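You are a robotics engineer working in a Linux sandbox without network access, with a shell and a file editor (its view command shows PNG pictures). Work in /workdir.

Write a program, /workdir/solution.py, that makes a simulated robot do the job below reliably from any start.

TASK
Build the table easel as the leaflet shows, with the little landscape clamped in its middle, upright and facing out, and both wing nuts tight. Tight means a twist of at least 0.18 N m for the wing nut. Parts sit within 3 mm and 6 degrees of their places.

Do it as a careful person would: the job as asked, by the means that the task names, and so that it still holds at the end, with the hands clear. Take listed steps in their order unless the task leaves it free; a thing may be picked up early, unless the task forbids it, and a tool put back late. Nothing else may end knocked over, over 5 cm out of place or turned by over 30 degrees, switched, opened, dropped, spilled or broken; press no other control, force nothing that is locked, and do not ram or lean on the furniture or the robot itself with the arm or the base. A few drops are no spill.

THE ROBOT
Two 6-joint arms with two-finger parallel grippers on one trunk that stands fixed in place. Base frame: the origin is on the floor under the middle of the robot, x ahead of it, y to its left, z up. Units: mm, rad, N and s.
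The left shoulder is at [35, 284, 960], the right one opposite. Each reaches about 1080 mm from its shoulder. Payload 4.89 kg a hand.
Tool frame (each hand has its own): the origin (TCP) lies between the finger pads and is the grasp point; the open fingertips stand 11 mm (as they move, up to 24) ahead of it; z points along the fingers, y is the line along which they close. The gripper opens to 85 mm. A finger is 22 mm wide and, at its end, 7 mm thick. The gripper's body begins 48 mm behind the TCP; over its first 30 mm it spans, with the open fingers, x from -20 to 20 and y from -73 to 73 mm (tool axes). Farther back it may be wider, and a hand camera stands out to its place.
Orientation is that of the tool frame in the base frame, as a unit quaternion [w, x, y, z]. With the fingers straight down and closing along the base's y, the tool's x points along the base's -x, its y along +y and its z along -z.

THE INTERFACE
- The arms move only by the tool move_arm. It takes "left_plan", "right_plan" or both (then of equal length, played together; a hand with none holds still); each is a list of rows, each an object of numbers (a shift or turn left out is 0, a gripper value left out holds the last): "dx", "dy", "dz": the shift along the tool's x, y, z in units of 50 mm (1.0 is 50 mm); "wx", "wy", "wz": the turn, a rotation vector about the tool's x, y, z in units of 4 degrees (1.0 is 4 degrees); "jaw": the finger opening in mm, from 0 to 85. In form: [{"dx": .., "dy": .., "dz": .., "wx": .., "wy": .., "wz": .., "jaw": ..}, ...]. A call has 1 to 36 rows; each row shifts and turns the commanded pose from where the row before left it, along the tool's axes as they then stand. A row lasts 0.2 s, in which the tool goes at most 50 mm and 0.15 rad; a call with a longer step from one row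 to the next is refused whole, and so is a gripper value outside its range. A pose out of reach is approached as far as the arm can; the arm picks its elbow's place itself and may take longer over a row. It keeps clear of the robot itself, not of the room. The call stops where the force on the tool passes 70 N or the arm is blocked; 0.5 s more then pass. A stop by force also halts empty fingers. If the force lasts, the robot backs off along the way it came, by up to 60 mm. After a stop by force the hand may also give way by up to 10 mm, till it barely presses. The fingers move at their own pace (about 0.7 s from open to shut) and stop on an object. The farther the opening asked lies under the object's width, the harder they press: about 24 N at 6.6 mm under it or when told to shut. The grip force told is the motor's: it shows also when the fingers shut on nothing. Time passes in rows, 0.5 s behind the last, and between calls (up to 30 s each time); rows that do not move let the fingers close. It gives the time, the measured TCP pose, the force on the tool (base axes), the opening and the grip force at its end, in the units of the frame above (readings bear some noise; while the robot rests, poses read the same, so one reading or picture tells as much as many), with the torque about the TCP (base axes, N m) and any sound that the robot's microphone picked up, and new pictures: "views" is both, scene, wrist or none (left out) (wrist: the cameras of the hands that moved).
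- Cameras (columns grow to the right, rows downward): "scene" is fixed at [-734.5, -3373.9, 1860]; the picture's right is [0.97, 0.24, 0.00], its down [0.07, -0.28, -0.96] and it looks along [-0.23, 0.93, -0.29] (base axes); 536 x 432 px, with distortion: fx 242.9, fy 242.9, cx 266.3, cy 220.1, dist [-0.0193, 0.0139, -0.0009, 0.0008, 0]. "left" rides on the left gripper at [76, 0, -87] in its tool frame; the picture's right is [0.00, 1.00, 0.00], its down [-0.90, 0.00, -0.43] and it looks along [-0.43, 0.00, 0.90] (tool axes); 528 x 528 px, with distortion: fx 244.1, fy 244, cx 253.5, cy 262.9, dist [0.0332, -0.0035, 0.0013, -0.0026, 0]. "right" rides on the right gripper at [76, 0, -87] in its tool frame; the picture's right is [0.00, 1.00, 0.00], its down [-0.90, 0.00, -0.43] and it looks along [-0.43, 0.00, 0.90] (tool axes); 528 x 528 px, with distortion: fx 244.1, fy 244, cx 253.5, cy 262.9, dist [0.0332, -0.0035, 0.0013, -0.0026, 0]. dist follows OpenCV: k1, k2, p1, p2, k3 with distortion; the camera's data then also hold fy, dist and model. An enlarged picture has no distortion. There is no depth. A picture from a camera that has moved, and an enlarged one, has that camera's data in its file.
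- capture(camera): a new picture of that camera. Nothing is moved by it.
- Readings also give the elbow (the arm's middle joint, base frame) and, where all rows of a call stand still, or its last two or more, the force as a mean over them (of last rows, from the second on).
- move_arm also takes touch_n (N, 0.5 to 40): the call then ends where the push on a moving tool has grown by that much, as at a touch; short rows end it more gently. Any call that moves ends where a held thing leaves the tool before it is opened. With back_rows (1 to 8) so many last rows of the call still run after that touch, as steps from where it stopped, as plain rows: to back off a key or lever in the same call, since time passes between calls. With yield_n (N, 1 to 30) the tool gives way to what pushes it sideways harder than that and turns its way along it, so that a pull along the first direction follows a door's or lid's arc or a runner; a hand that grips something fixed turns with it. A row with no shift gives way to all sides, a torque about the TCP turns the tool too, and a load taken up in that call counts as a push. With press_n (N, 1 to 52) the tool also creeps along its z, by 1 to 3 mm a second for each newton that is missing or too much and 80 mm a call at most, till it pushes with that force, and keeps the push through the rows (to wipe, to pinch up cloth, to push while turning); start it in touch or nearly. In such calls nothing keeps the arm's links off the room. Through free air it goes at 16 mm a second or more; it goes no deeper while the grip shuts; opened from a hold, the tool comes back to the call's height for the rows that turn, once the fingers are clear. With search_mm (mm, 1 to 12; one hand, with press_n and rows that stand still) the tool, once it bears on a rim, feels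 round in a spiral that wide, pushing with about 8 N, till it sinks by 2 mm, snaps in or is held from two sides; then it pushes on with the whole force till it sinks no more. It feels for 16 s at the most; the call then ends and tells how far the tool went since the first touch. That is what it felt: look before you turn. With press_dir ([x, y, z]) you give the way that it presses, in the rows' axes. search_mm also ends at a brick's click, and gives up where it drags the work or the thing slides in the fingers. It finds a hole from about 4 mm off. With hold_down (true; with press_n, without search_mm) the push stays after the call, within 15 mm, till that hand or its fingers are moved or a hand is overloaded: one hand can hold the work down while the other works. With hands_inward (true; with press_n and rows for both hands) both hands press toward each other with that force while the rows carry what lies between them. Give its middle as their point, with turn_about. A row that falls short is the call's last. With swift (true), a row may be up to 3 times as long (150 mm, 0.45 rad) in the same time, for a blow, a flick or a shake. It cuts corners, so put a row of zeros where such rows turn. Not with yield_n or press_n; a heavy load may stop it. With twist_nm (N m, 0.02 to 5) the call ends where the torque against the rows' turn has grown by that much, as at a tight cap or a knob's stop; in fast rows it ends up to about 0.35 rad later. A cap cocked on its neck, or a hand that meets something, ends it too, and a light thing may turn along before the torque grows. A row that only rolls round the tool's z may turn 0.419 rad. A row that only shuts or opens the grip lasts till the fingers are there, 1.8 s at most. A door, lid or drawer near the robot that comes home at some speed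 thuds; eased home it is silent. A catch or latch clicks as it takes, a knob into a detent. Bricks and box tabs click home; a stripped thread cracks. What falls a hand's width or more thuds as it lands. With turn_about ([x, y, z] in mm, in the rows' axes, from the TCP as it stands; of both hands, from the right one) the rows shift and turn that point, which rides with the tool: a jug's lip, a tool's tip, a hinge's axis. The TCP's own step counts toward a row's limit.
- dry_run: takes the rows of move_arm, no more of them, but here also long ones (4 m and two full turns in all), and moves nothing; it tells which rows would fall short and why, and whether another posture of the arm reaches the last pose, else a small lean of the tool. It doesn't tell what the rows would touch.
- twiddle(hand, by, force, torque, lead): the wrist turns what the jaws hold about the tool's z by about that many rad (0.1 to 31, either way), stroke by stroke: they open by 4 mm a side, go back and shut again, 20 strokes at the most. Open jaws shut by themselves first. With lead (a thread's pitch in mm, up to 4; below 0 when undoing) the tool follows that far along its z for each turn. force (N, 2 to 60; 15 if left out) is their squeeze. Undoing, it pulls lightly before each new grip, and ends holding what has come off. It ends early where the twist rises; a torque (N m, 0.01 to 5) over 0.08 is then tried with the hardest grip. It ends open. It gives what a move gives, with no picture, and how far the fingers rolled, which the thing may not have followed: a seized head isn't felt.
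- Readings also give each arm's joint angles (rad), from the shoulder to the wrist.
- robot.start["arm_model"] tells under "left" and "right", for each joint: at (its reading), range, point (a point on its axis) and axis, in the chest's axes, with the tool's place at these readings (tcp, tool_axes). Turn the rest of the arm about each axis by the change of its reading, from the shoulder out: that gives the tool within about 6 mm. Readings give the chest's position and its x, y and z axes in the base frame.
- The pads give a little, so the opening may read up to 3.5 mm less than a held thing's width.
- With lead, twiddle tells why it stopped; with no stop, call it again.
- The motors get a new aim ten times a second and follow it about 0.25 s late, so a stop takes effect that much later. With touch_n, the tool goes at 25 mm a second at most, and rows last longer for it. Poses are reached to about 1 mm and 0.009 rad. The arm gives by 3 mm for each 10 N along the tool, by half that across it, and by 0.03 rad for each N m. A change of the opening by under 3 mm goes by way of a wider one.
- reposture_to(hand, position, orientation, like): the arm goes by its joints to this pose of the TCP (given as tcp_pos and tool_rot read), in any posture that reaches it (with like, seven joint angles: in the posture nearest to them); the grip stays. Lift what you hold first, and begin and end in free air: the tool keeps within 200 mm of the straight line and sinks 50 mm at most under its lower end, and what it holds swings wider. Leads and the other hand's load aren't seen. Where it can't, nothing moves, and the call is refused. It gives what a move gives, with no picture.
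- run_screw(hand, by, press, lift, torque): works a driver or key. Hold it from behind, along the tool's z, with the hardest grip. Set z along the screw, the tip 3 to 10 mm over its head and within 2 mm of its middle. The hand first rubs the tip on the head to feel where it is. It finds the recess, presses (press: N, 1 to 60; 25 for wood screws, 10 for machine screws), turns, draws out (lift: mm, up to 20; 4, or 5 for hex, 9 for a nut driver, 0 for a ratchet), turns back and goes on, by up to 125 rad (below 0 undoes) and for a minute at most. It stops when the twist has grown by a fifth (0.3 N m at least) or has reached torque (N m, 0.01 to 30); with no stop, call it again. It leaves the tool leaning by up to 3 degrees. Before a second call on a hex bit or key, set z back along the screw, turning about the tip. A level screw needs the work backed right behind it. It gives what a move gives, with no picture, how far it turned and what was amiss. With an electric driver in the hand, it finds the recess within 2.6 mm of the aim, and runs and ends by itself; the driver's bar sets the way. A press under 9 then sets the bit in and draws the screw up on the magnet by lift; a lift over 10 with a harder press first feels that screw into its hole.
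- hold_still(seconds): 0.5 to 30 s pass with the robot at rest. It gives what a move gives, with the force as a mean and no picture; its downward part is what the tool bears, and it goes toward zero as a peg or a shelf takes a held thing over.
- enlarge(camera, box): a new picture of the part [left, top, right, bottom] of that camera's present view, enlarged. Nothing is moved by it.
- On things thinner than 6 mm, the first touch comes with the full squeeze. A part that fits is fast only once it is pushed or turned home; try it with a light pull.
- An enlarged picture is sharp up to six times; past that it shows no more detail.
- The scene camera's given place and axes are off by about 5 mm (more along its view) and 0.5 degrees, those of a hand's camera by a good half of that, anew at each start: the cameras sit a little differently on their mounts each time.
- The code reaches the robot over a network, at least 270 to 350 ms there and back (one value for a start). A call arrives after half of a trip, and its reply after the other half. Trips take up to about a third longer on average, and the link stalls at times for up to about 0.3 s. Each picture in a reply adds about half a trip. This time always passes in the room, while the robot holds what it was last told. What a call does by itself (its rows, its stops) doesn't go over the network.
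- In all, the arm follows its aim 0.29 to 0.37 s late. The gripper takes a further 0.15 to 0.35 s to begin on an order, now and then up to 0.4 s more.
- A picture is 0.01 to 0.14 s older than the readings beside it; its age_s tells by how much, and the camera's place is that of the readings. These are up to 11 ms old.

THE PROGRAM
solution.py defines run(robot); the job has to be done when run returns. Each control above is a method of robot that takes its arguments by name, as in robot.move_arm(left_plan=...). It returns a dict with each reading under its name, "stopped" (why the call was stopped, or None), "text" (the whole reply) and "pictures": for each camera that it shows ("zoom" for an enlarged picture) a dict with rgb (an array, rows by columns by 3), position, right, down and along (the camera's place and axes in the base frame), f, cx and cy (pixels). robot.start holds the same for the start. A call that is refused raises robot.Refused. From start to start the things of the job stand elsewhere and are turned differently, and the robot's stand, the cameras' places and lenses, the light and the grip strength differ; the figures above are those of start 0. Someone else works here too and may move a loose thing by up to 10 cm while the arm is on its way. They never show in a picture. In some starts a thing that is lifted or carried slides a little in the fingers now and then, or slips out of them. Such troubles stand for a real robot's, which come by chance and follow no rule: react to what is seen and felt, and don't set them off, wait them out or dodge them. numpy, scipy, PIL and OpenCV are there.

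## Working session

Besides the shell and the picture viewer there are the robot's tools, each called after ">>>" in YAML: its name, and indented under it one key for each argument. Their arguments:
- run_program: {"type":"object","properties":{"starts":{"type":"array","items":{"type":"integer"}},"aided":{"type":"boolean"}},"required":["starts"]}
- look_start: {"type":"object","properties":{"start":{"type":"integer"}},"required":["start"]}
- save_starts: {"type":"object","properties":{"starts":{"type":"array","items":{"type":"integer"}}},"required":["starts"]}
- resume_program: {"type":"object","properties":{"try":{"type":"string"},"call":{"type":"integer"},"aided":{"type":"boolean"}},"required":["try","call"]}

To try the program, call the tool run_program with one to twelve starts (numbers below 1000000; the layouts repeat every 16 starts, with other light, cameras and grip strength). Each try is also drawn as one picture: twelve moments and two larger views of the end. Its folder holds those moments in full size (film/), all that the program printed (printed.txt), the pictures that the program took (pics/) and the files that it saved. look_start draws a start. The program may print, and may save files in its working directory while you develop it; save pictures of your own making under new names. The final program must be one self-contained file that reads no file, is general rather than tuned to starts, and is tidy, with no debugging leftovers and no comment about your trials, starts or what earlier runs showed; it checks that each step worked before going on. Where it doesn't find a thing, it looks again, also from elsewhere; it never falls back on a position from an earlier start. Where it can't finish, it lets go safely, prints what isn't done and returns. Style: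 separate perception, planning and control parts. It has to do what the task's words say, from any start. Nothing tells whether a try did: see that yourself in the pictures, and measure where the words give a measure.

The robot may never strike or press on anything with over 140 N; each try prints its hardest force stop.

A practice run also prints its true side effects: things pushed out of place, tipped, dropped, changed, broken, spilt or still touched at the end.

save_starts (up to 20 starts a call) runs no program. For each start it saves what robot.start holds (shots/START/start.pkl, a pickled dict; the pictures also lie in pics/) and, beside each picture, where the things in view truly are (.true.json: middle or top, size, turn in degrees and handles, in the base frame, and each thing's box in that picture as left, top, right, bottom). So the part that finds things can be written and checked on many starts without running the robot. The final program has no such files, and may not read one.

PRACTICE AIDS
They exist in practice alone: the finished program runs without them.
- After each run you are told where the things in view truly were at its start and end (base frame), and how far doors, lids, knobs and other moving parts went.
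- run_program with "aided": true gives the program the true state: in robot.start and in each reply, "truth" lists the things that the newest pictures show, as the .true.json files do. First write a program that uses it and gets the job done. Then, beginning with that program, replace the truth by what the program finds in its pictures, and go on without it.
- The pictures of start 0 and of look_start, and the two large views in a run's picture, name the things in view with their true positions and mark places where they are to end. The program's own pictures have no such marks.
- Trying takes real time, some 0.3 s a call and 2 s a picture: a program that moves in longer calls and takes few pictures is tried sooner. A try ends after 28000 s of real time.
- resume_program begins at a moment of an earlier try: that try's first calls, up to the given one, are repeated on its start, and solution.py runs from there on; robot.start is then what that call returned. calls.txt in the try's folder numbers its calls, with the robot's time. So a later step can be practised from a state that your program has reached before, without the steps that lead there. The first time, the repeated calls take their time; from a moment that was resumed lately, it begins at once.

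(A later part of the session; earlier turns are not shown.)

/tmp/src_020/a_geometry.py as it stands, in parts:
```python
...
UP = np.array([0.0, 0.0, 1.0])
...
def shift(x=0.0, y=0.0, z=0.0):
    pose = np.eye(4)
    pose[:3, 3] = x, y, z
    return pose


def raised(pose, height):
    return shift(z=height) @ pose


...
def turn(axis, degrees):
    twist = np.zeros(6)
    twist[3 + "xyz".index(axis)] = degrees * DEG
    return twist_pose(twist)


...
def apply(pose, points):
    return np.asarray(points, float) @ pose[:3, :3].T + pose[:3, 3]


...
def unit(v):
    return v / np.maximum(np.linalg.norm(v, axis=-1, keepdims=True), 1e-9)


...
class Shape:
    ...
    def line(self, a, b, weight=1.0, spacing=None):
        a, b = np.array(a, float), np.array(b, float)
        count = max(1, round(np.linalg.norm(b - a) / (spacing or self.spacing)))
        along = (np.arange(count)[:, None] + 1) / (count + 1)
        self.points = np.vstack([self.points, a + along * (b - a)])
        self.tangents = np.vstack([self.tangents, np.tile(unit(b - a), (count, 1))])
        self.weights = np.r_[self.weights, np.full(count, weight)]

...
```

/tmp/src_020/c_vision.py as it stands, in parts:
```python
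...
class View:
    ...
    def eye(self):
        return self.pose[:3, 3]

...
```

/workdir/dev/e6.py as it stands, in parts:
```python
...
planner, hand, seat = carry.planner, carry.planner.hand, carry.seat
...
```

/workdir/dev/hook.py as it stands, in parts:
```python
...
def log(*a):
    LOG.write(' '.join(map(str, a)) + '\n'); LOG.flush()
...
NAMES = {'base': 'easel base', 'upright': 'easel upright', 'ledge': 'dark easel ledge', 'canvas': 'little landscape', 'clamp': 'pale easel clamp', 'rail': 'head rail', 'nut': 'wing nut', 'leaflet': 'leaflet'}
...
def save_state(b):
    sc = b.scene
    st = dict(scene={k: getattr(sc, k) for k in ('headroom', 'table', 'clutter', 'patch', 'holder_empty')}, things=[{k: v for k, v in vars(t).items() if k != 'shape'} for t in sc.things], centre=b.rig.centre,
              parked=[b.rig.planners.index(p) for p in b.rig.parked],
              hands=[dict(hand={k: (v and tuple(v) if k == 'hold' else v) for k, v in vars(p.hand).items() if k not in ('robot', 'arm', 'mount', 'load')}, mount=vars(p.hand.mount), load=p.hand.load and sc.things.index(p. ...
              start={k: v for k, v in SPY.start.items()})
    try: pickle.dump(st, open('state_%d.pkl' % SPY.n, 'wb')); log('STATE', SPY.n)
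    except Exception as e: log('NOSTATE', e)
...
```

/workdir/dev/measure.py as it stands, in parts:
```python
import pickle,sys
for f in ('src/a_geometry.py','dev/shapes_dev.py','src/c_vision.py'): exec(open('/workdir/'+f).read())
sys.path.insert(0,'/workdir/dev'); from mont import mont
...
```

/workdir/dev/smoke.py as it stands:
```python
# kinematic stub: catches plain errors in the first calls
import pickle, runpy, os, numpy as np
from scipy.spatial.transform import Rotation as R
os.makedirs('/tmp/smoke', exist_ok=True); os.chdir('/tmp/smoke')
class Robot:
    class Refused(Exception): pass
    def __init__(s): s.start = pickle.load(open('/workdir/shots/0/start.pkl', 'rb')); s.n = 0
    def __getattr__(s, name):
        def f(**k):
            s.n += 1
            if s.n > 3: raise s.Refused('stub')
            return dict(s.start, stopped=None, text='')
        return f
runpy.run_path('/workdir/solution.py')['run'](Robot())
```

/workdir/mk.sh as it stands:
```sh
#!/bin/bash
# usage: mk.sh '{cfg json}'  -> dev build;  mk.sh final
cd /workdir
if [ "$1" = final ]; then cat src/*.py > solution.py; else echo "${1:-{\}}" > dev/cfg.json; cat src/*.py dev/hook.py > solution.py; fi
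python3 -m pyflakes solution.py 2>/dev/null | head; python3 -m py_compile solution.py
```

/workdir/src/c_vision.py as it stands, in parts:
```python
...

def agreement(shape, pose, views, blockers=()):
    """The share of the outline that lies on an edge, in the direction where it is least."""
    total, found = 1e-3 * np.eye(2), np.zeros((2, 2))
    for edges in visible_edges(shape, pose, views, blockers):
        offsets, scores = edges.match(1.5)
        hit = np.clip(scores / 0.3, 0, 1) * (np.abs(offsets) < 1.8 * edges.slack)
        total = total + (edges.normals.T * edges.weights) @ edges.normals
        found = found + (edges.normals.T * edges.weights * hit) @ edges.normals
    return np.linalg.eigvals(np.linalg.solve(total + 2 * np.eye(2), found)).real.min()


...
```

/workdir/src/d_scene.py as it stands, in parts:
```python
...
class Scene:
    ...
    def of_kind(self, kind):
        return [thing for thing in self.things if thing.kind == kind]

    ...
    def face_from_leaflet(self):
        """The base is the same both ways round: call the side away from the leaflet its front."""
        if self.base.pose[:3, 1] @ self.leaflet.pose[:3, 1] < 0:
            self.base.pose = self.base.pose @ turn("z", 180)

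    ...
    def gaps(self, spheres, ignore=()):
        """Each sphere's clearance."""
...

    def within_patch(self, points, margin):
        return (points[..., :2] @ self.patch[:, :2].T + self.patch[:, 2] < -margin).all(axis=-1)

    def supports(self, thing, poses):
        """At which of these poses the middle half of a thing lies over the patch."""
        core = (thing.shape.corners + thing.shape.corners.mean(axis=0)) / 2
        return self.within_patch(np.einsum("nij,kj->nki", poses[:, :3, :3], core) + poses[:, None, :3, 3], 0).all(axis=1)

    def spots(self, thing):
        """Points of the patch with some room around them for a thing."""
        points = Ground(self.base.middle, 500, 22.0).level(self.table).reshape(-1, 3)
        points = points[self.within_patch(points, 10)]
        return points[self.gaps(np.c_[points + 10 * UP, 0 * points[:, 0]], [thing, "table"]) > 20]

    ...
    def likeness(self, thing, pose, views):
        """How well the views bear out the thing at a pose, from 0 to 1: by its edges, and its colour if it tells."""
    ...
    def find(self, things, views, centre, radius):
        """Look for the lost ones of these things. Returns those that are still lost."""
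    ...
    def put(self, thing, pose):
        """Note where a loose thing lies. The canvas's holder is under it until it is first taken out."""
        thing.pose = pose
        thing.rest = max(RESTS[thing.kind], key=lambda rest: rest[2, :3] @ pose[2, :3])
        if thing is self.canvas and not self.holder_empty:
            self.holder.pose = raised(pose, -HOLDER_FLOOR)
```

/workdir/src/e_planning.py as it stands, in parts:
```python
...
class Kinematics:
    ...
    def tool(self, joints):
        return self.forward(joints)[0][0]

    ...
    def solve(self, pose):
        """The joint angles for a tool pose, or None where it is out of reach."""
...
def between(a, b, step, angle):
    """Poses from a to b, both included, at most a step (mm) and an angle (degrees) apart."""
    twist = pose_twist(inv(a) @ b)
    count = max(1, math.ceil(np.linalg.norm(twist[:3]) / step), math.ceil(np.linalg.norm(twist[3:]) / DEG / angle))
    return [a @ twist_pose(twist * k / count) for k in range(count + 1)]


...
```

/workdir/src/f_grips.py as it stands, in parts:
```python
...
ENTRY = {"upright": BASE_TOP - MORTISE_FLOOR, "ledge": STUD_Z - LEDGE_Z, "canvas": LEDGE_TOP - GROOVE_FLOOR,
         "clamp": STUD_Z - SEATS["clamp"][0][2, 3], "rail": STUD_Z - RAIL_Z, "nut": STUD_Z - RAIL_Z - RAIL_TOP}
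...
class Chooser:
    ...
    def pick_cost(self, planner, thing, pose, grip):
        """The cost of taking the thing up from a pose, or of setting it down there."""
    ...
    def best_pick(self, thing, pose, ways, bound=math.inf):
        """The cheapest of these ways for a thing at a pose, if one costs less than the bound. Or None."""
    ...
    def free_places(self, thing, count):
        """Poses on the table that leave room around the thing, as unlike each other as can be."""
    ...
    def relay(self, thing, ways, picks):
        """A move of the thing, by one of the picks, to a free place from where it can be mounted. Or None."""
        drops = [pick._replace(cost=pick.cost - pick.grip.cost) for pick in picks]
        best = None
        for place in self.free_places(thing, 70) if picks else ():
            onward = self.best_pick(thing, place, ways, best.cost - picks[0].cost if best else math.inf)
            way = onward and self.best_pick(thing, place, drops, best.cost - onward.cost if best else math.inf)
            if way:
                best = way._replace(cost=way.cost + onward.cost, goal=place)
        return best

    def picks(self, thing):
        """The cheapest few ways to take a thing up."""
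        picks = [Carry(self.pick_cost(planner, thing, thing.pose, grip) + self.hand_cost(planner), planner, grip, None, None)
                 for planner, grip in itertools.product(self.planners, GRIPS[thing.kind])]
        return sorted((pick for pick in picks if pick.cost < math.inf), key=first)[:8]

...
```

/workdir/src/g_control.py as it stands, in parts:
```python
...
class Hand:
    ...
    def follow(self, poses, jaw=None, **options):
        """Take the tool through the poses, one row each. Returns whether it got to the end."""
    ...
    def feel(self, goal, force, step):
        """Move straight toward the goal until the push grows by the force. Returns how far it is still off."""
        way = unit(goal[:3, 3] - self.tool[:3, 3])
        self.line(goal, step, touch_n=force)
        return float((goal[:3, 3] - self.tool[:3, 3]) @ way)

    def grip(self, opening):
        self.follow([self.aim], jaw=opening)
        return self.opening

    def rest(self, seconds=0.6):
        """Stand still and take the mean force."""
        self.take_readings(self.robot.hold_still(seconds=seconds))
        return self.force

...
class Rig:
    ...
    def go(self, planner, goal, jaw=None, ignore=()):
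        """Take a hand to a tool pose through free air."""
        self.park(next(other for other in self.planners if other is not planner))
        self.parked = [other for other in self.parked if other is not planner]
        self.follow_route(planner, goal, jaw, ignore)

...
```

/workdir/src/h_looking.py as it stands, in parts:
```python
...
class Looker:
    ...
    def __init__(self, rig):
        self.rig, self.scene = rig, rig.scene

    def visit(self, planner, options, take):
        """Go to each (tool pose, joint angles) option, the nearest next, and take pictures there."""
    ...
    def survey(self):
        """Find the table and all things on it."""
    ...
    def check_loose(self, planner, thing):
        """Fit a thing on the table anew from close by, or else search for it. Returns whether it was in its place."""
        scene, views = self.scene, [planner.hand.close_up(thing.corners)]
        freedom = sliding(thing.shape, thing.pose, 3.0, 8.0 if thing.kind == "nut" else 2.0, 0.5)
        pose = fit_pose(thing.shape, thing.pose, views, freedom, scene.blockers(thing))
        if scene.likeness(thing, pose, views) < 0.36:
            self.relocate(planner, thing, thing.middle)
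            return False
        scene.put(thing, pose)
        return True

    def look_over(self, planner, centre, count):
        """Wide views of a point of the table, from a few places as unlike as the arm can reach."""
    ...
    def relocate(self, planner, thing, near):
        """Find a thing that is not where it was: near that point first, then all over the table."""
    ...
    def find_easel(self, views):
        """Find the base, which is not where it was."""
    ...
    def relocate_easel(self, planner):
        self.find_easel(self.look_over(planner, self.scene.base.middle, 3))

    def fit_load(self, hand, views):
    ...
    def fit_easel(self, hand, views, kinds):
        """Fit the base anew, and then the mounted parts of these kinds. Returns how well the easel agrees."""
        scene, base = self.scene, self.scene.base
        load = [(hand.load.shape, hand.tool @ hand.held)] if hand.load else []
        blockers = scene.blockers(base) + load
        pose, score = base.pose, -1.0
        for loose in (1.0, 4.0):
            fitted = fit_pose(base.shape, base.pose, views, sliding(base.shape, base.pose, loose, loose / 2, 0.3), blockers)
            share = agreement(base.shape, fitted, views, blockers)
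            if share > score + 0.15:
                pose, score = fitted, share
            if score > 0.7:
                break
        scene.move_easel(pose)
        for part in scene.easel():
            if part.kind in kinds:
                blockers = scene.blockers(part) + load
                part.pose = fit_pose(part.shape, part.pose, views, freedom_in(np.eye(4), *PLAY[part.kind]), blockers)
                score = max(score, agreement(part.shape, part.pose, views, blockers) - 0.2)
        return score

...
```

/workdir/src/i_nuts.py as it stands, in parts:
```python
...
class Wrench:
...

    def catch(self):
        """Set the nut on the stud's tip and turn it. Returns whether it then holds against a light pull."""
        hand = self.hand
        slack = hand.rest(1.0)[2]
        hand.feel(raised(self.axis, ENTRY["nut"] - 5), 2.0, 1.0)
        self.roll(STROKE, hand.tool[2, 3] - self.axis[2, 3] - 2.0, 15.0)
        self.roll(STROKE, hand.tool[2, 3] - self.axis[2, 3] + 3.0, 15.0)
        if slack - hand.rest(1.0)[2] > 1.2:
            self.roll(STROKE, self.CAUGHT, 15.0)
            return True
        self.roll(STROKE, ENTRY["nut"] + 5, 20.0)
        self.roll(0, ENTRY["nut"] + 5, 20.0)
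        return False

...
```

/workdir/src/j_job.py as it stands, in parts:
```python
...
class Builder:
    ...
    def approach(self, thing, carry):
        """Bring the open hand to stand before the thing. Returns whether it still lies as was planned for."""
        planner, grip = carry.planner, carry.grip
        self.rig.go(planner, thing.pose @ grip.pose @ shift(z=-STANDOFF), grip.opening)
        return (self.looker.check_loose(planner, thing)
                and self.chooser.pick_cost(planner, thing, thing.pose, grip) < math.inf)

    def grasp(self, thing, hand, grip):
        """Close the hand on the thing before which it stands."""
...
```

```bash
cd /workdir && python3 - <<'E'
def sub(p,*pairs):
    s=open(p).read()
    for a,b in pairs:
        assert a in s,(p,a)
        s=s.replace(a,b)
    open(p,'w').write(s)
sub('src/c_vision.py',
('''def agreement(shape, pose, views, blockers=()):
    """The share of the outline that lies on an edge, in the direction where it is least."""
    total, found = 1e-3 * np.eye(2), np.zeros((2, 2))
''','''def agreement(shape, pose, views, blockers=(), credit=0.0):
    """The share of the outline that lies on an edge, in the direction where it is least.

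    Credit counts as so many points found, for a thing that is trusted to be there while it is hidden.
    """
    total, found = (2 + credit) * np.eye(2), credit * np.eye(2)
'''),
("np.linalg.solve(total + 2 * np.eye(2), found)","np.linalg.solve(total, found)"))
sub('src/h_looking.py',
("            share = agreement(base.shape, fitted, views, blockers)\n","            share = agreement(base.shape, fitted, views, blockers, credit=3.0)\n"),
('''        self.find_easel(self.look_over(planner, self.scene.base.middle, 3))
''','''        views = self.look_over(planner, self.scene.base.middle, 3)
        if self.fit_easel(planner.hand, views, ()) < 0.55:
            self.find_easel(views)
'''),
('''        if scene.likeness(thing, pose, views) < 0.36:
            self.relocate(planner, thing, thing.middle)
            return False
        scene.put(thing, pose)
        return True
''','''        vouched, self.vouched = self.vouched, None
        if scene.likeness(thing, pose, views) > 0.36:
            scene.put(thing, pose)
        elif thing is not vouched:
            middle = thing.middle
            self.relocate(planner, thing, middle)
            self.vouched = thing if np.linalg.norm(thing.middle - middle) < 5 else None
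            return False
        return True
'''),
('''        self.rig, self.scene = rig, rig.scene
''','''        self.rig, self.scene = rig, rig.scene
        self.vouched = None    # a thing that shows poorly from close by, but that a search found in its place
'''))
sub('src/i_nuts.py',
('''    def catch(self):
        """Set the nut on the stud's tip and turn it. Returns whether it then holds against a light pull."""
        hand = self.hand
        slack = hand.rest(1.0)[2]
        hand.feel(raised(self.axis, ENTRY["nut"] - 5), 2.0, 1.0)
''','''    def tap(self):
        """Come down on the stud. Returns the tool's height at the touch."""
        self.hand.line(raised(self.axis, ENTRY["nut"] + 4))
        self.hand.feel(raised(self.axis, ENTRY["nut"] - 6), 2.0, 1.0)
        return self.hand.tool[2, 3]

    def seek(self, tip):
        """Tap around in a spiral. Returns whether the nut came down lower than it does on the stud's tip."""
        centre = self.axis
        for k in range(1, 13):
            self.hand.line(raised(self.hand.aim, 3.0))
            self.axis = centre @ shift(*apply(turn("z", 137.5 * k), (0.8 * math.sqrt(k), 0, 0)))
            if self.tap() < tip - 0.8:
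                return True
        return False

    def catch(self):
        """Start the nut on its thread, feeling around for the stud if need be. Returns whether it has caught."""
        slack = self.hand.rest(1.0)[2]
        tip = self.tap()
        return self.start(slack) or self.seek(tip) and self.start(slack)

    def start(self, slack):
        """Turn the nut on the stud. Returns whether it then holds against a light pull."""
        hand = self.hand
'''))
sub('src/d_scene.py',
('''    def within_patch(self, points, margin):
        return (points[..., :2] @ self.patch[:, :2].T + self.patch[:, 2] < -margin).all(axis=-1)

''','''    def overhang(self, points):
        """How far each point lies outside the patch."""
        return (points[..., :2] @ self.patch[:, :2].T + self.patch[:, 2]).max(axis=-1)

'''),
('''        return self.within_patch(np.einsum("nij,kj->nki", poses[:, :3, :3], core) + poses[:, None, :3, 3], 0).all(axis=1)''',
'''        return self.overhang(np.einsum("nij,kj->nki", poses[:, :3, :3], core) + poses[:, None, :3, 3]).max(axis=1) < 0'''),
("points[self.within_patch(points, 10)]","points[self.overhang(points) < -10]"))
sub('src/f_grips.py',
('''            onward = self.best_pick(thing, place, ways, best.cost - picks[0].cost if best else math.inf)
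            way = onward and self.best_pick(thing, place, drops, best.cost - onward.cost if best else math.inf)
            if way:
                best = way._replace(cost=way.cost + onward.cost, goal=place)
''','''            risk = max(self.scene.overhang(apply(place, thing.shape.corners)).max(), 0) / 8
            bound = best.cost - risk if best else math.inf
            onward = self.best_pick(thing, place, ways, bound - picks[0].cost)
            way = onward and self.best_pick(thing, place, drops, bound - onward.cost)
            if way:
                best = way._replace(cost=way.cost + onward.cost + risk, goal=place)
'''))
E
sed -n 1,60p src/b_kit.py; sed -n 95,181p src/a_geometry.py; cat dev/e6.py | head -30
```

```text
# ======================================================================================
# The kit. Each part's frame has x along its length, y to the easel's back, z up and its
# origin under its middle. Seats are the parts' places in the frame of the base.
# ======================================================================================

POST_X = 55.0            # mortises, holes and studs lie this far from the middle
BASE_TOP = 42.0
MORTISE_FLOOR = 6.0
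SHOULDER = 245.0         # heights along an upright, from its foot
STUD_TIP = 267.0
PIN_TOP = 55.5
LEDGE_HOLE_Y, LEDGE_TOP, GROOVE_FLOOR = 8.5, 30.0, 16.0
LIP = (-26.4, -19.8)
CLAMP_HOLE_Y, CLAMP_GROOVE, CLAMP_TOP = 10.5, 7.0, 24.0
CANVAS_Y, CANVAS_TOP = -19.6, 130.0
HOLDER_FLOOR, HOLDER_TOP = 6.0, 20.0
RAIL_TOP = 14.0
HUB = 15.0
WINGSPAN = 39.0
THREAD_PITCH = 1.0


def rectangle(x, y, z, length, width):
    return np.array([[x + i * length / 2, y + j * width / 2, z] for i, j in ((-1, -1), (1, -1), (1, 1), (-1, 1))])


def section(profile, x):
    return np.array([[x, y, z] for y, z in profile], float)


def block_shape(length, width, height, spacing=3.0):
    shape = Shape(spacing)
    low, high = rectangle(0, 0, 0.3, length, width), rectangle(0, 0, height, length, width)
    shape.tube(low, high)
    shape.solid(np.vstack([low, high]))
    return shape


def base_shape():
    shape = Shape()
    profile = [(-89.8, 1.0), (-89.8, 16.2), (-35.6, 41.6), (35.6, 41.6), (89.8, 16.2), (89.8, 1.0)]
    for side in (-1, 1):
        inner, outer = section(profile, side * 78.3), section(profile, side * 103.9)
        shape.solid(np.vstack([inner, outer]))
        shape.loop(inner)
        shape.loop(outer)
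        for corner in (0, 1, 4, 5):
            shape.line(inner[corner], outer[corner])
        shape.loop(rectangle(side * POST_X, 0, BASE_TOP, 20.6, 14.5), spacing=1.5)
        for z in (1.0, BASE_TOP):
            shape.line((-78, side * 20, z), (78, side * 20, z))
    shape.solid(box_corners((-78.3, 78.3), (-20, 20), (1.0, BASE_TOP)))
    return shape


def upright_shape():
    shape = Shape(4.0)
    foot, neck = rectangle(0, 0, 0, 20, 13.9), rectangle(0, 0, SHOULDER - 8.2, 20, 13.9)
    return np.array(list(itertools.product(xs, ys, zs)), float)


def circle(centre, radius, count=16):
    a = (np.arange(count) + 0.5) * 2 * math.pi / count
    return np.c_[np.cos(a), np.sin(a), 0 * a] * radius + centre


class Solid:
    """A convex body, as the planes n . x + d <= 0."""

    def __init__(self, corners):
        self.corners = np.asarray(corners, float)
        self.planes = np.unique(ConvexHull(self.corners).equations.round(6), axis=0)

    def clearance(self, points):
        """A lower bound of each point's distance; below zero inside."""
        return (points @ self.planes[:, :3].T + self.planes[:, 3]).max(axis=-1)

    def hides(self, points, eye, margin):
        """Which lines of sight pass through the body, grown by the margin."""
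        at_point = points @ self.planes[:, :3].T + self.planes[:, 3] - margin
        at_eye = self.planes[:, :3] @ eye + self.planes[:, 3] - margin
        with np.errstate(divide="ignore", invalid="ignore"):
            crossing = at_point / (at_point - at_eye)
        enter = np.where(at_point > 0, np.where(at_eye > 0, 2.0, crossing), 0.0).max(axis=1)
        leave = np.where((at_point <= 0) & (at_eye > 0), crossing, 1.0).min(axis=1)
        return enter < leave


class Shape:
    """A thing's convex solids, and the edges and round outlines that show in pictures."""

    def __init__(self, spacing=3.0):
        self.spacing = spacing
        self.solids, self.rods = [], []
        self.points, self.tangents = np.zeros((0, 3)), np.zeros((0, 3))
        self.weights = np.zeros(0)
        self.corners = self.low = self.high = None

    def solid(self, corners):
        self.solids.append(Solid(corners))
        self.corners = np.vstack([solid.corners for solid in self.solids])
        self.low, self.high = self.corners.min(axis=0), self.corners.max(axis=0)

    def line(self, a, b, weight=1.0, spacing=None):
        a, b = np.array(a, float), np.array(b, float)
        count = max(1, round(np.linalg.norm(b - a) / (spacing or self.spacing)))
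        along = (np.arange(count)[:, None] + 1) / (count + 1)
        self.points = np.vstack([self.points, a + along * (b - a)])
        self.tangents = np.vstack([self.tangents, np.tile(unit(b - a), (count, 1))])
        self.weights = np.r_[self.weights, np.full(count, weight)]

    def loop(self, corners, weight=1.0, spacing=None):
        for a, b in zip(corners, np.roll(corners, -1, axis=0)):
            self.line(a, b, weight, spacing)

    def tube(self, first, second, weight=1.0):
        """The edges of a prism or frustum between two like polygons."""
        self.loop(first, weight)
        self.loop(second, weight)
        for a, b in zip(first, second):
            self.line(a, b, weight)

    def rod(self, a, b, radius, count):
        """The outline of a cylinder, which depends on where it is seen from."""
        a, b = np.array(a, float), np.array(b, float)
        along = (np.arange(count)[:, None] + 0.5) / count
        self.rods.append((a + along * (b - a), unit(b - a), radius))

    def outline(self, eye):
        """Edge points, tangents and weights that the shape itself leaves in view."""
        points, tangents, weights = [self.points], [self.tangents], [self.weights]
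        for centres, axis, radius in self.rods:
            side = unit(np.cross(axis, centres - eye)) * radius
            points += [centres + side, centres - side]
            tangents.append(np.tile(axis, (2 * len(centres), 1)))
            weights.append(np.ones(2 * len(centres)))
        points, tangents, weights = map(np.concatenate, (points, tangents, weights))
        seen = ~self.hides(points, eye, -0.3)
        return points[seen], tangents[seen], weights[seen]

    def hides(self, points, eye, margin):
        hidden = np.zeros(len(points), bool)
        for solid in self.solids:
            hidden |= solid.hides(points, eye, margin)
        return hidden
rng = np.random.default_rng(5)
b.looker.survey(); b.scene.face_from_leaflet()
carry = None
while not carry:
    try: carry = b.fetch("upright")
    except Slipped as t:
        log("SLIP"); pl = next(p for p in b.rig.planners if p.hand.load); th, pl.hand.load = pl.hand.load, None; pl.hand.grip(40); b.looker.relocate(pl, th, pl.hand.tool[:3,3]); carry = None; continue
    if carry and carry.seat is None: b.set_down(carry); carry = None
planner, hand, seat = carry.planner, carry.planner.hand, carry.seat
side = np.sign(seat[0, 3] * seat[0, 0])
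S = lambda *s: corner_first(side, *s)
b.rig.go(planner, b.scene.base.pose @ seat @ S(1, 2.5, -14) @ inv(hand.held))
res = collections.defaultdict(list)
for k in range(36):
    v = "ABC"[k % 3]
    if k % 3 == 0: e = rng.normal(0, 1, 4) * (0.7, 0.7, 0.7, 0.4)
    goal = b.sight(planner, seat) @ shift(*e[:3]) @ turn("z", e[3])
    T = lambda *s: goal @ S(*s) @ inv(hand.held)
    D = np.nan
    if v == "A":
        hand.line(T(1, 2.5, -3), 10.0)
        ok = hand.follow(through([T(*s) for s in ((1, 2.5, -3), (1, 2.5, 1.3), (1, -2, 1.3), (0.35, -2, 1.8), (0.15, -1.5, 5), (0, -0.7, 12))], 2.5, 2.0), touch_n=10.0) and hand.force[2] < 3
    else:
        hand.line(T(1, 3.5, -2), 10.0)
        D = 6 - hand.feel(T(1, 3.5, 6), 2.0, 0.7)
        st = ((1, -2, D + 0.8), (0.35, -2, D + 1.2), (0.15, -1.5, D + 4), (0, -0.7, 12)) if v == "B" else ((1, -1.5, D + 1.5), (0.5, -1.5, D + 2.5), (0.2, -1.2, D + 5), (0, -0.7, 12))
        ok = hand.follow(through([hand.aim] + [T(*s) for s in st], 2.5, 2.0), touch_n=10.0) and hand.force[2] < 3
    res[v].append(int(ok)); log("RESULT", v, int(ok), "e", e.round(1), "D %.1f" % D, "depth %.1f" % (12 + T(0, -0.7, 12)[2, 3] - hand.tool[2, 3]), hand.force)
    hand.line(raised(hand.aim, max(0.0, T(0, 0, 0)[2, 3] - hand.aim[2, 3]) + 3), 4.0)
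    hand.line(b.scene.base.pose @ seat @ S(1, 2.5, -14) @ inv(hand.held), 6.0, 3.0)
```

```bash
cd /workdir && cat > dev/e7.py <<'E'
b.looker.survey(); b.scene.face_from_leaflet(); sc = b.scene; sc.holder_empty = False
rng = np.random.default_rng(int(abs(b.rig.centre[0] * 10)))
def truth(th):
    return [t for t in robot.truth if t['name'] == NAMES[th.kind]]
def drop(th, h):
    picks = [p for p in b.chooser.picks(th) if p.planner.hand.calibrated]
    if not picks: log('RESULT no pick', th.kind); return False
    c = picks[0]; pl, hand = c.planner, c.planner.hand
    for _ in range(3):
        if b.approach(th, c): break
    b.grasp(th, hand, c.grip); start = hand.tool @ hand.held
    try:
        hand.line(raised(hand.aim, 40), 8.0)
        places = [p for p in b.chooser.free_places(th, 40) if b.chooser.pick_cost(pl, th, p, hand.hold) < 1e9]
        places.sort(key=lambda p: sc.overhang(p[:3, 3]) - sc.gaps(np.r_[p[:3, 3] + 10 * UP, 0][None], [th, 'table'])[0])
        b.rig.go(pl, raised(places[0], h) @ hand.hold.pose)
        at = hand.tool @ hand.held; hand.load = None
        side = apply(hand.aim, (0, 0, 0)) + np.r_[unit(rng.normal(size=2)) * 25, 0]
        if h > 50: hand.follow([hand.aim] + between(hand.aim, shift(*(side - hand.aim[:3, 3])) @ hand.aim, 13, 5)[1:], jaw=c.grip.width + 5)
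        else: hand.grip(c.grip.width + 5)
    except Slipped:
        at = start; hand.load = None; log('RESULT real slip')
    hand.grip(c.grip.opening); hand.rest(1.0)
    views = b.looker.look_over(pl, np.r_[at[:2, 3], sc.table], 2)
    ts = sorted(truth(th), key=lambda t: np.linalg.norm(np.array(t['centre'][:2]) - at[:2, 3]))
    log('RESULT', th.kind, h, 'call', robot.n, 'from', at[:3, 3], ts and {k: v for k, v in ts[0].items() if k not in ('name', 'box')})
    save_state(b)
    return not sc.find([th], views, np.r_[at[:2, 3], sc.table], 200) and abs(ts[0]['tilt']) < 5
for th, hs in ((sc.of_kind('nut')[0], (40, 40, 100, 100, 200, 200)), (sc.of_kind('nut')[1], (200, 100, 200, 100)), (sc.of_kind('rail')[0], (100, 220, 220)), (sc.of_kind('clamp')[0], (100, 220, 220)), (sc.of_kind('ledge')[0], (100, 250)), (sc.canvas, (40, 40, 100, 100))):
    for h in hs:
        try:
            if not drop(th, h): break
        except (Trouble, IndexError) as e:
            log('RESULT trouble', th.kind, e); break
    if any(p.hand.load for p in b.rig.planners): break
E
./mk.sh '{"script":"/workdir/dev/e7.py"}' && python3 dev/smoke.py
```

```text
<run_path>.NoWay: the left arm was short of its aim
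calls 1 cpu 1 real 0
```

>>> run_program:
  starts: [0,4,8,15]
  aided: true

```text
start 0: the program ran to its end; ended at 639 s after 225 calls; force stops 0; side effects: te clamp was dropped, not set down; te ledge was dropped, not set down; te picture was dropped, not set down; picture: runs/025_start0/film.png
truly, at the start (base frame, mm): easel base middle [694.0, 40.0, 741.0], turned -40.0 degrees; easel upright middle [537.0, 112.0, 727.0], turned -49.0 degrees; easel upright middle [448.0, 138.0, 727.0], turned -44.0 degrees; dark easel ledge middle [562.0, -71.0, 735.0], turned -30.0 degrees; little landscape middle [897.0, -72.0, 791.0], turned -56.0 degrees; pale easel clamp middle [802.0, -156.0, 732.0], turned -43.0 degrees; head rail middle [703.0, -225.0, 727.0], turned -51.0 degrees; wing nut middle [898.0, -264.0, 729.0], turned 57.0 degrees; wing nut middle [902.0, -197.0, 729.0], turned 46.0 degrees; brass thumb nut middle [829.0, -349.0, 735.0], turned -45.0 degrees; brass thumb nut middle [866.0, -387.0, 735.0], turned -45.0 degrees; leaflet middle [886.0, 231.0, 853.0], turned -47.0 degrees; fittings board middle [885.0, -406.0, 728.0], turned -45.0 degrees; fibre washer middle [903.0, -424.0, 739.0], turned -45.0 degrees; orange oil study middle [965.0, -348.0, 776.0], turned -45.0 degrees; fibre washer middle [938.0, -459.0, 739.0], turned -45.0 degrees
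truly, at the end (base frame, mm): easel base middle [697.0, 43.0, 741.0], turned -42.0 degrees; easel upright middle [537.0, 112.0, 727.0], turned -49.0 degrees; easel upright middle [448.0, 138.0, 727.0], turned -44.0 degrees; dark easel ledge middle [588.0, -35.0, 735.0], turned 179.0 degrees; little landscape middle [788.0, -175.0, 785.0], turned 10.0 degrees; pale easel clamp middle [762.0, -110.0, 732.0], turned 19.0 degrees; head rail middle [743.0, -264.0, 727.0], turned -31.0 degrees; wing nut middle [692.0, -83.0, 727.0], turned 107.0 degrees; wing nut middle [902.0, -197.0, 729.0], turned 46.0 degrees; canvas holder middle [897.0, -72.0, 730.0], turned -56.0 degrees; leaflet middle [886.0, 231.0, 853.0], turned -47.0 degrees; brass thumb nut middle [829.0, -349.0, 735.0], turned -45.0 degrees; brass thumb nut middle [866.0, -387.0, 735.0], turned -45.0 degrees; green oil study middle [990.0, -322.0, 776.0], turned -45.0 degrees; orange oil study middle [965.0, -348.0, 776.0], turned -45.0 degrees; purple oil study middle [1015.0, -297.0, 776.0], turned -45.0 degrees
calls 225 cpu 179 real 943

start 4: the program ran to its end; ended at 612 s after 228 calls; force stops 0; side effects: none; picture: runs/025_start4/film.png
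truly, at the start (base frame, mm): easel base middle [745.0, 93.0, 741.0], turned -142.0 degrees; easel upright middle [511.0, 83.0, 727.0], turned -46.0 degrees; easel upright middle [499.0, 175.0, 727.0], turned -43.0 degrees; dark easel ledge middle [643.0, -38.0, 735.0], turned -44.0 degrees; little landscape middle [899.0, -91.0, 791.0], turned -32.0 degrees; pale easel clamp middle [845.0, -157.0, 732.0], turned -51.0 degrees; head rail middle [761.0, -217.0, 727.0], turned -47.0 degrees; wing nut middle [912.0, -10.0, 729.0], turned 118.0 degrees; wing nut middle [685.0, -292.0, 729.0], turned 22.0 degrees; leaflet middle [868.0, 288.0, 853.0], turned -45.0 degrees
truly, at the end (base frame, mm): easel base middle [745.0, 93.0, 741.0], turned -142.0 degrees; easel upright middle [511.0, 83.0, 727.0], turned -46.0 degrees; easel upright middle [499.0, 175.0, 727.0], turned -43.0 degrees; dark easel ledge middle [596.0, -7.0, 735.0], turned 145.0 degrees; little landscape middle [552.0, -124.0, 785.0], turned 170.0 degrees; pale easel clamp middle [643.0, -215.0, 732.0], turned -161.0 degrees; head rail middle [723.0, -276.0, 727.0], turned 53.0 degrees; wing nut middle [912.0, -10.0, 729.0], turned 118.0 degrees; wing nut middle [665.0, -260.0, 727.0], turned -166.0 degrees
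calls 228 cpu 165 real 899

start 8: the program ran to its end; ended at 784 s after 270 calls; force stops 0; side effects: te ledge was dropped, not set down; te clamp was dropped, not set down; picture: runs/025_start8/film.png
truly, at the start (base frame, mm): easel base middle [524.0, -506.0, 741.0], turned -91.0 degrees; easel upright middle [448.0, -367.0, 727.0], turned -90.0 degrees; easel upright middle [481.0, -297.0, 727.0], turned -99.0 degrees; dark easel ledge middle [325.0, -508.0, 735.0], turned 108.0 degrees; little landscape middle [578.0, -719.0, 791.0], turned -89.0 degrees; pale easel clamp middle [474.0, -724.0, 732.0], turned 87.0 degrees; head rail middle [377.0, -763.0, 727.0], turned -99.0 degrees; wing nut middle [316.0, -820.0, 729.0], turned 18.0 degrees; wing nut middle [302.0, -720.0, 729.0], turned 124.0 degrees; brass thumb nut middle [339.0, -936.0, 735.0], turned -90.0 degrees; brass thumb nut middle [339.0, -883.0, 735.0], turned -90.0 degrees; fibre washer middle [339.0, -988.0, 739.0], turned -90.0 degrees; fittings board middle [339.0, -963.0, 728.0], turned -90.0 degrees; fibre washer middle [339.0, -1038.0, 739.0], turned -90.0 degrees; orange oil study middle [436.0, -978.0, 776.0], turned -90.0 degrees; green oil study middle [472.0, -978.0, 776.0], turned -90.0 degrees
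truly, at the end (base frame, mm): easel base middle [524.0, -506.0, 741.0], turned -91.0 degrees; easel upright middle [448.0, -367.0, 727.0], turned -90.0 degrees; easel upright middle [481.0, -297.0, 727.0], turned -99.0 degrees; dark easel ledge middle [293.0, -535.0, 735.0], turned 48.0 degrees; little landscape middle [456.0, -726.0, 743.0], turned 9.0 degrees; pale easel clamp middle [373.0, -804.0, 732.0], turned 11.0 degrees; head rail middle [286.0, -748.0, 727.0], turned 39.0 degrees; wing nut middle [453.0, -514.0, 727.0], turned -59.0 degrees; wing nut middle [393.0, -567.0, 729.0], turned -148.0 degrees; brass thumb nut middle [339.0, -883.0, 735.0], turned -90.0 degrees; fittings board middle [339.0, -963.0, 728.0], turned -90.0 degrees; orange oil study middle [436.0, -978.0, 776.0], turned -90.0 degrees; canvas holder middle [578.0, -719.0, 730.0], turned -89.0 degrees; green oil study middle [472.0, -978.0, 776.0], turned -90.0 degrees; purple oil study middle [508.0, -978.0, 776.0], turned -90.0 degrees; red oil study middle [544.0, -978.0, 776.0], turned -90.0 degrees
calls 270 cpu 188 real 1112

start 15: the program ran to its end; ended at 747 s after 250 calls; force stops 0; side effects: none; picture: runs/025_start15/film.png
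truly, at the start (base frame, mm): easel base middle [476.0, -500.0, 741.0], turned -90.0 degrees; easel upright middle [415.0, -353.0, 727.0], turned -88.0 degrees; easel upright middle [402.0, -277.0, 727.0], turned -87.0 degrees; dark easel ledge middle [283.0, -529.0, 735.0], turned -69.0 degrees; little landscape middle [568.0, -762.0, 791.0], turned -81.0 degrees; pale easel clamp middle [457.0, -715.0, 732.0], turned -116.0 degrees; head rail middle [237.0, -752.0, 727.0], turned 79.0 degrees; wing nut middle [335.0, -742.0, 729.0], turned -59.0 degrees; wing nut middle [426.0, -839.0, 729.0], turned -103.0 degrees; brass thumb nut middle [289.0, -936.0, 735.0], turned -90.0 degrees; brass thumb nut middle [289.0, -883.0, 735.0], turned -90.0 degrees; fibre washer middle [289.0, -988.0, 739.0], turned -90.0 degrees; orange oil study middle [386.0, -978.0, 776.0], turned -90.0 degrees; fittings board middle [289.0, -963.0, 728.0], turned -90.0 degrees; fibre washer middle [289.0, -1038.0, 739.0], turned -90.0 degrees; green oil study middle [422.0, -978.0, 776.0], turned -90.0 degrees
truly, at the end (base frame, mm): easel base middle [456.0, -523.0, 741.0], turned -90.0 degrees; easel upright middle [415.0, -353.0, 727.0], turned -88.0 degrees; easel upright middle [402.0, -277.0, 727.0], turned -87.0 degrees; dark easel ledge middle [284.0, -472.0, 735.0], turned -20.0 degrees; little landscape middle [460.0, -759.0, 785.0], turned -130.0 degrees; pale easel clamp middle [393.0, -669.0, 732.0], turned -170.0 degrees; head rail middle [284.0, -757.0, 727.0], turned 5.0 degrees; wing nut middle [415.0, -513.0, 727.0], turned -91.0 degrees; wing nut middle [391.0, -557.0, 727.0], turned -52.0 degrees; canvas holder middle [567.0, -762.0, 730.0], turned -81.0 degrees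; red oil study middle [494.0, -978.0, 776.0], turned -90.0 degrees; blue oil study middle [530.0, -978.0, 776.0], turned -90.0 degrees; purple oil study middle [458.0, -978.0, 776.0], turned -90.0 degrees; yellow oil study middle [566.0, -978.0, 776.0], turned -90.0 degrees; green oil study middle [422.0, -978.0, 776.0], turned -90.0 degrees; leaflet middle [769.0, -496.0, 853.0], turned -92.0 degrees
calls 250 cpu 177 real 1030
```

```bash
cd /workdir && for s in 0 4 8 15; do echo == $s; grep RESULT runs/025_start$s/log.txt | sed "s/'//g; s/\.0//g; s/  */ /g" | cut -c8-200; done
```

```text
== 0
no pick nut
nut 200 call 42 from [654.4 -20. 920.1] {centre: [692, -85, 727], size: [39, 15, 19], yaw: 96, tilt: 90, foot_top_z: [715, 740]}
rail 100 call 56 from [ 743.3 -262.3 819.1] {centre: [748, -259, 727], size: [150, 24, 14], yaw: -20, tilt: 0, foot_top_z: [720, 734]}
rail 220 call 70 from [ 742.8 -261.8 939. ] {centre: [745, -262, 727], size: [150, 24, 14], yaw: -35, tilt: 0, foot_top_z: [720, 734]}
rail 220 call 84 from [ 741.7 -263.8 939.6] {centre: [743, -264, 727], size: [150, 24, 14], yaw: -31, tilt: 0, foot_top_z: [720, 734]}
clamp 100 call 99 from [ 786.3 -152.8 819.3] {centre: [786, -151, 732], size: [150, 53, 24], yaw: 20, tilt: 0, foot_top_z: [720, 744]}
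clamp 220 call 119 from [ 786.3 -152.1 940.5] {centre: [787, -152, 732], size: [150, 53, 24], yaw: 20, tilt: 0, foot_top_z: [720, 744]}
real slip
clamp 220 call 132 from [ 785.9 -151.8 720.3] {centre: [762, -110, 732], size: [150, 53, 24], yaw: 19, tilt: 0, foot_top_z: [720, 744]}
ledge 100 call 148 from [522.3 -86.7 819. ] {centre: [540, -61, 735], size: [200, 53, 30], yaw: 132, tilt: 0, foot_top_z: [720, 750]}
ledge 250 call 162 from [522.6 -84.6 970.4] {centre: [588, -35, 735], size: [200, 53, 30], yaw: 179, tilt: 180, foot_top_z: [720, 750]}
canvas 40 call 177 from [ 765.5 -194.8 758. ] {centre: [764, -195, 785], size: [180, 16, 130], yaw: -10, tilt: 0, foot_top_z: [720, 850]}
canvas 40 call 191 from [ 831.9 -173.7 760.2] {centre: [832, -174, 785], size: [180, 16, 130], yaw: 11, tilt: 0, foot_top_z: [720, 850]}
canvas 100 call 205 from [ 785.2 -175.4 819. ] {centre: [787, -174, 785], size: [180, 16, 130], yaw: 11, tilt: 0, foot_top_z: [720, 850]}
canvas 100 call 225 from [ 786.7 -174.8 819.9] {centre: [788, -175, 785], size: [180, 16, 130], yaw: 10, tilt: 0, foot_top_z: [720, 850]}
== 4
nut 40 call 44 from [ 664.5 -277.2 759.1] {centre: [664, -277, 729], size: [39, 15, 19], yaw: 161, tilt: 0, foot_top_z: [720, 739]}
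nut 40 call 58 from [ 663.7 -276.5 759.4] {centre: [664, -277, 729], size: [39, 15, 19], yaw: 160, tilt: 0, foot_top_z: [720, 739]}
nut 100 call 72 from [ 662.5 -276.8 819.8] {centre: [663, -277, 729], size: [39, 15, 19], yaw: 161, tilt: 0, foot_top_z: [720, 739]}
nut 100 call 86 from [ 663.5 -276.2 819. ] {centre: [664, -277, 729], size: [39, 15, 19], yaw: 161, tilt: 0, foot_top_z: [720, 739]}
nut 200 call 100 from [ 662.4 -277.3 919.3] {centre: [663, -256, 727], size: [39, 15, 19], yaw: -172, tilt: 125, foot_top_z: [715, 739]}
no pick nut
rail 100 call 114 from [ 684.9 -255.5 819.2] {centre: [723, -276, 727], size: [150, 24, 14], yaw: 53, tilt: 180, foot_top_z: [720, 734]}
clamp 100 call 128 from [ 641. -210.5 817.4] {centre: [644, -206, 732], size: [150, 53, 24], yaw: -160, tilt: 0, foot_top_z: [720, 744]}
clamp 220 call 142 from [ 641.9 -210.5 939.7] {centre: [643, -211, 732], size: [150, 53, 24], yaw: -158, tilt: 0, foot_top_z: [720, 744]}
clamp 220 call 156 from [ 640.8 -209.8 940.1] {centre: [643, -215, 732], size: [150, 53, 24], yaw: -161, tilt: 0, foot_top_z: [720, 744]}
ledge 100 call 170 from [ 597.6 -100.8 818.5] {centre: [596, -7, 735], size: [200, 53, 30], yaw: 145, tilt: 180, foot_top_z: [720, 750]}
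canvas 40 call 186 from [ 553.2 -121.9 758.7] {centre: [554, -122, 785], size: [180, 16, 130], yaw: 170, tilt: 0, foot_top_z: [720, 850]}
canvas 40 call 200 from [ 552.5 -123. 760.1] {centre: [553, -123, 785], size: [180, 16, 130], yaw: 169, tilt: 0, foot_top_z: [720, 850]}
canvas 100 call 214 from [ 552.9 -124. 818.6] {centre: [552, -123, 785], size: [180, 16, 130], yaw: 170, tilt: 0, foot_top_z: [720, 850]}
canvas 100 call 228 from [ 553.3 -125.2 818.8] {centre: [552, -124, 785], size: [180, 16, 130], yaw: 170, tilt: 0, foot_top_z: [720, 850]}
== 8
nut 40 call 46 from [ 441.9 -522. 757. ] {centre: [443, -523, 729], size: [39, 15, 19], yaw: -80, tilt: 0, foot_top_z: [720, 739]}
nut 40 call 62 from [ 442.3 -521.1 759.7] {centre: [442, -521, 729], size: [39, 15, 19], yaw: 101, tilt: 0, foot_top_z: [720, 739]}
nut 100 call 78 from [ 441.8 -522.1 819. ] {centre: [453, -514, 727], size: [39, 15, 19], yaw: -59, tilt: 90, foot_top_z: [715, 740]}
nut 200 call 92 from [ 440.2 -521.3 920.4] {centre: [453, -514, 727], size: [39, 15, 19], yaw: -59, tilt: 90, foot_top_z: [715, 740]}
rail 100 call 106 from [ 331.1 -786.2 820.3] {centre: [330, -785, 727], size: [150, 24, 14], yaw: 55, tilt: 0, foot_top_z: [720, 734]}
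rail 220 call 127 from [ 331.8 -786.3 939.1] {centre: [331, -786, 727], size: [150, 24, 14], yaw: -129, tilt: 0, foot_top_z: [720, 734]}
rail 220 call 142 from [ 330.9 -785.5 940.3] {centre: [286, -748, 727], size: [150, 24, 14], yaw: 39, tilt: 0, foot_top_z: [720, 734]}
clamp 100 call 156 from [ 374.7 -806.9 819.7] {centre: [374, -809, 732], size: [150, 53, 24], yaw: 18, tilt: 0, foot_top_z: [720, 744]}
clamp 220 call 170 from [ 375. -807.5 940.4] {centre: [375, -807, 732], size: [150, 53, 24], yaw: 21, tilt: 0, foot_top_z: [720, 744]}
clamp 220 call 184 from [ 374.6 -807.6 940.2] {centre: [374, -802, 732], size: [150, 53, 24], yaw: 12, tilt: 0, foot_top_z: [720, 744]}
ledge 100 call 199 from [ 331.8 -567.1 819.3] {centre: [333, -568, 735], size: [200, 53, 30], yaw: 53, tilt: 0, foot_top_z: [720, 750]}
ledge 250 call 214 from [ 329.2 -565.6 969.9] {centre: [293, -535, 735], size: [200, 53, 30], yaw: 48, tilt: 180, foot_top_z: [720, 750]}
canvas 40 call 235 from [ 442.9 -655.4 760.3] {centre: [443, -656, 785], size: [180, 16, 130], yaw: -170, tilt: 0, foot_top_z: [720, 850]}
canvas 40 call 255 from [ 441.3 -654.2 759.8] {centre: [440, -654, 785], size: [180, 16, 130], yaw: -170, tilt: 0, foot_top_z: [720, 850]}
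canvas 100 call 270 from [ 442.1 -654.5 819. ] {centre: [456, -726, 743], size: [180, 16, 130], yaw: 9, tilt: 76, foot_top_z: [720, 767]}
== 15
nut 40 call 44 from [ 394.7 -515.2 759.2] {centre: [395, -515, 729], size: [39, 15, 19], yaw: -79, tilt: 0, foot_top_z: [720, 739]}
nut 200 call 60 from [ 393.2 -513.9 919.5] {centre: [395, -515, 729], size: [39, 15, 19], yaw: -79, tilt: 0, foot_top_z: [720, 739]}
nut 100 call 75 from [ 394.4 -514.6 820. ] {centre: [394, -515, 729], size: [39, 15, 19], yaw: 110, tilt: 0, foot_top_z: [720, 739]}
nut 200 call 90 from [ 394.3 -516. 919.9] {centre: [415, -513, 727], size: [39, 15, 19], yaw: -91, tilt: 125, foot_top_z: [715, 739]}
rail 100 call 104 from [ 283.9 -756.7 818.5] {centre: [284, -758, 727], size: [150, 24, 14], yaw: 11, tilt: 0, foot_top_z: [720, 734]}
rail 220 call 118 from [ 283.8 -757.2 941.3] {centre: [284, -758, 727], size: [150, 24, 14], yaw: 9, tilt: 0, foot_top_z: [720, 734]}
rail 220 call 133 from [ 284.4 -757.5 941.7] {centre: [284, -757, 727], size: [150, 24, 14], yaw: 5, tilt: 0, foot_top_z: [720, 734]}
clamp 100 call 147 from [ 393.6 -669.3 819. ] {centre: [393, -669, 732], size: [150, 53, 24], yaw: -170, tilt: 0, foot_top_z: [720, 744]}
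trouble clamp the fingers missed the clamp
ledge 100 call 167 from [ 284.2 -471.4 820. ] {centre: [283, -477, 735], size: [200, 53, 30], yaw: -19, tilt: 0, foot_top_z: [720, 750]}
ledge 250 call 181 from [ 284. -471.8 969.5] {centre: [284, -472, 735], size: [200, 53, 30], yaw: -20, tilt: 0, foot_top_z: [720, 750]}
canvas 40 call 196 from [ 460.7 -758.7 759.9] {centre: [460, -760, 785], size: [180, 16, 130], yaw: -130, tilt: 0, foot_top_z: [720, 850]}
canvas 40 call 216 from [ 461.5 -757.8 759.9] {centre: [461, -758, 785], size: [180, 16, 130], yaw: -130, tilt: 0, foot_top_z: [720, 850]}
canvas 100 call 236 from [ 459.9 -758.3 818.9] {centre: [460, -760, 785], size: [180, 16, 130], yaw: -130, tilt: 0, foot_top_z: [720, 850]}
canvas 100 call 250 from [ 460.5 -757.9 819.7] {centre: [460, -759, 785], size: [180, 16, 130], yaw: -130, tilt: 0, foot_top_z: [720, 850]}
```

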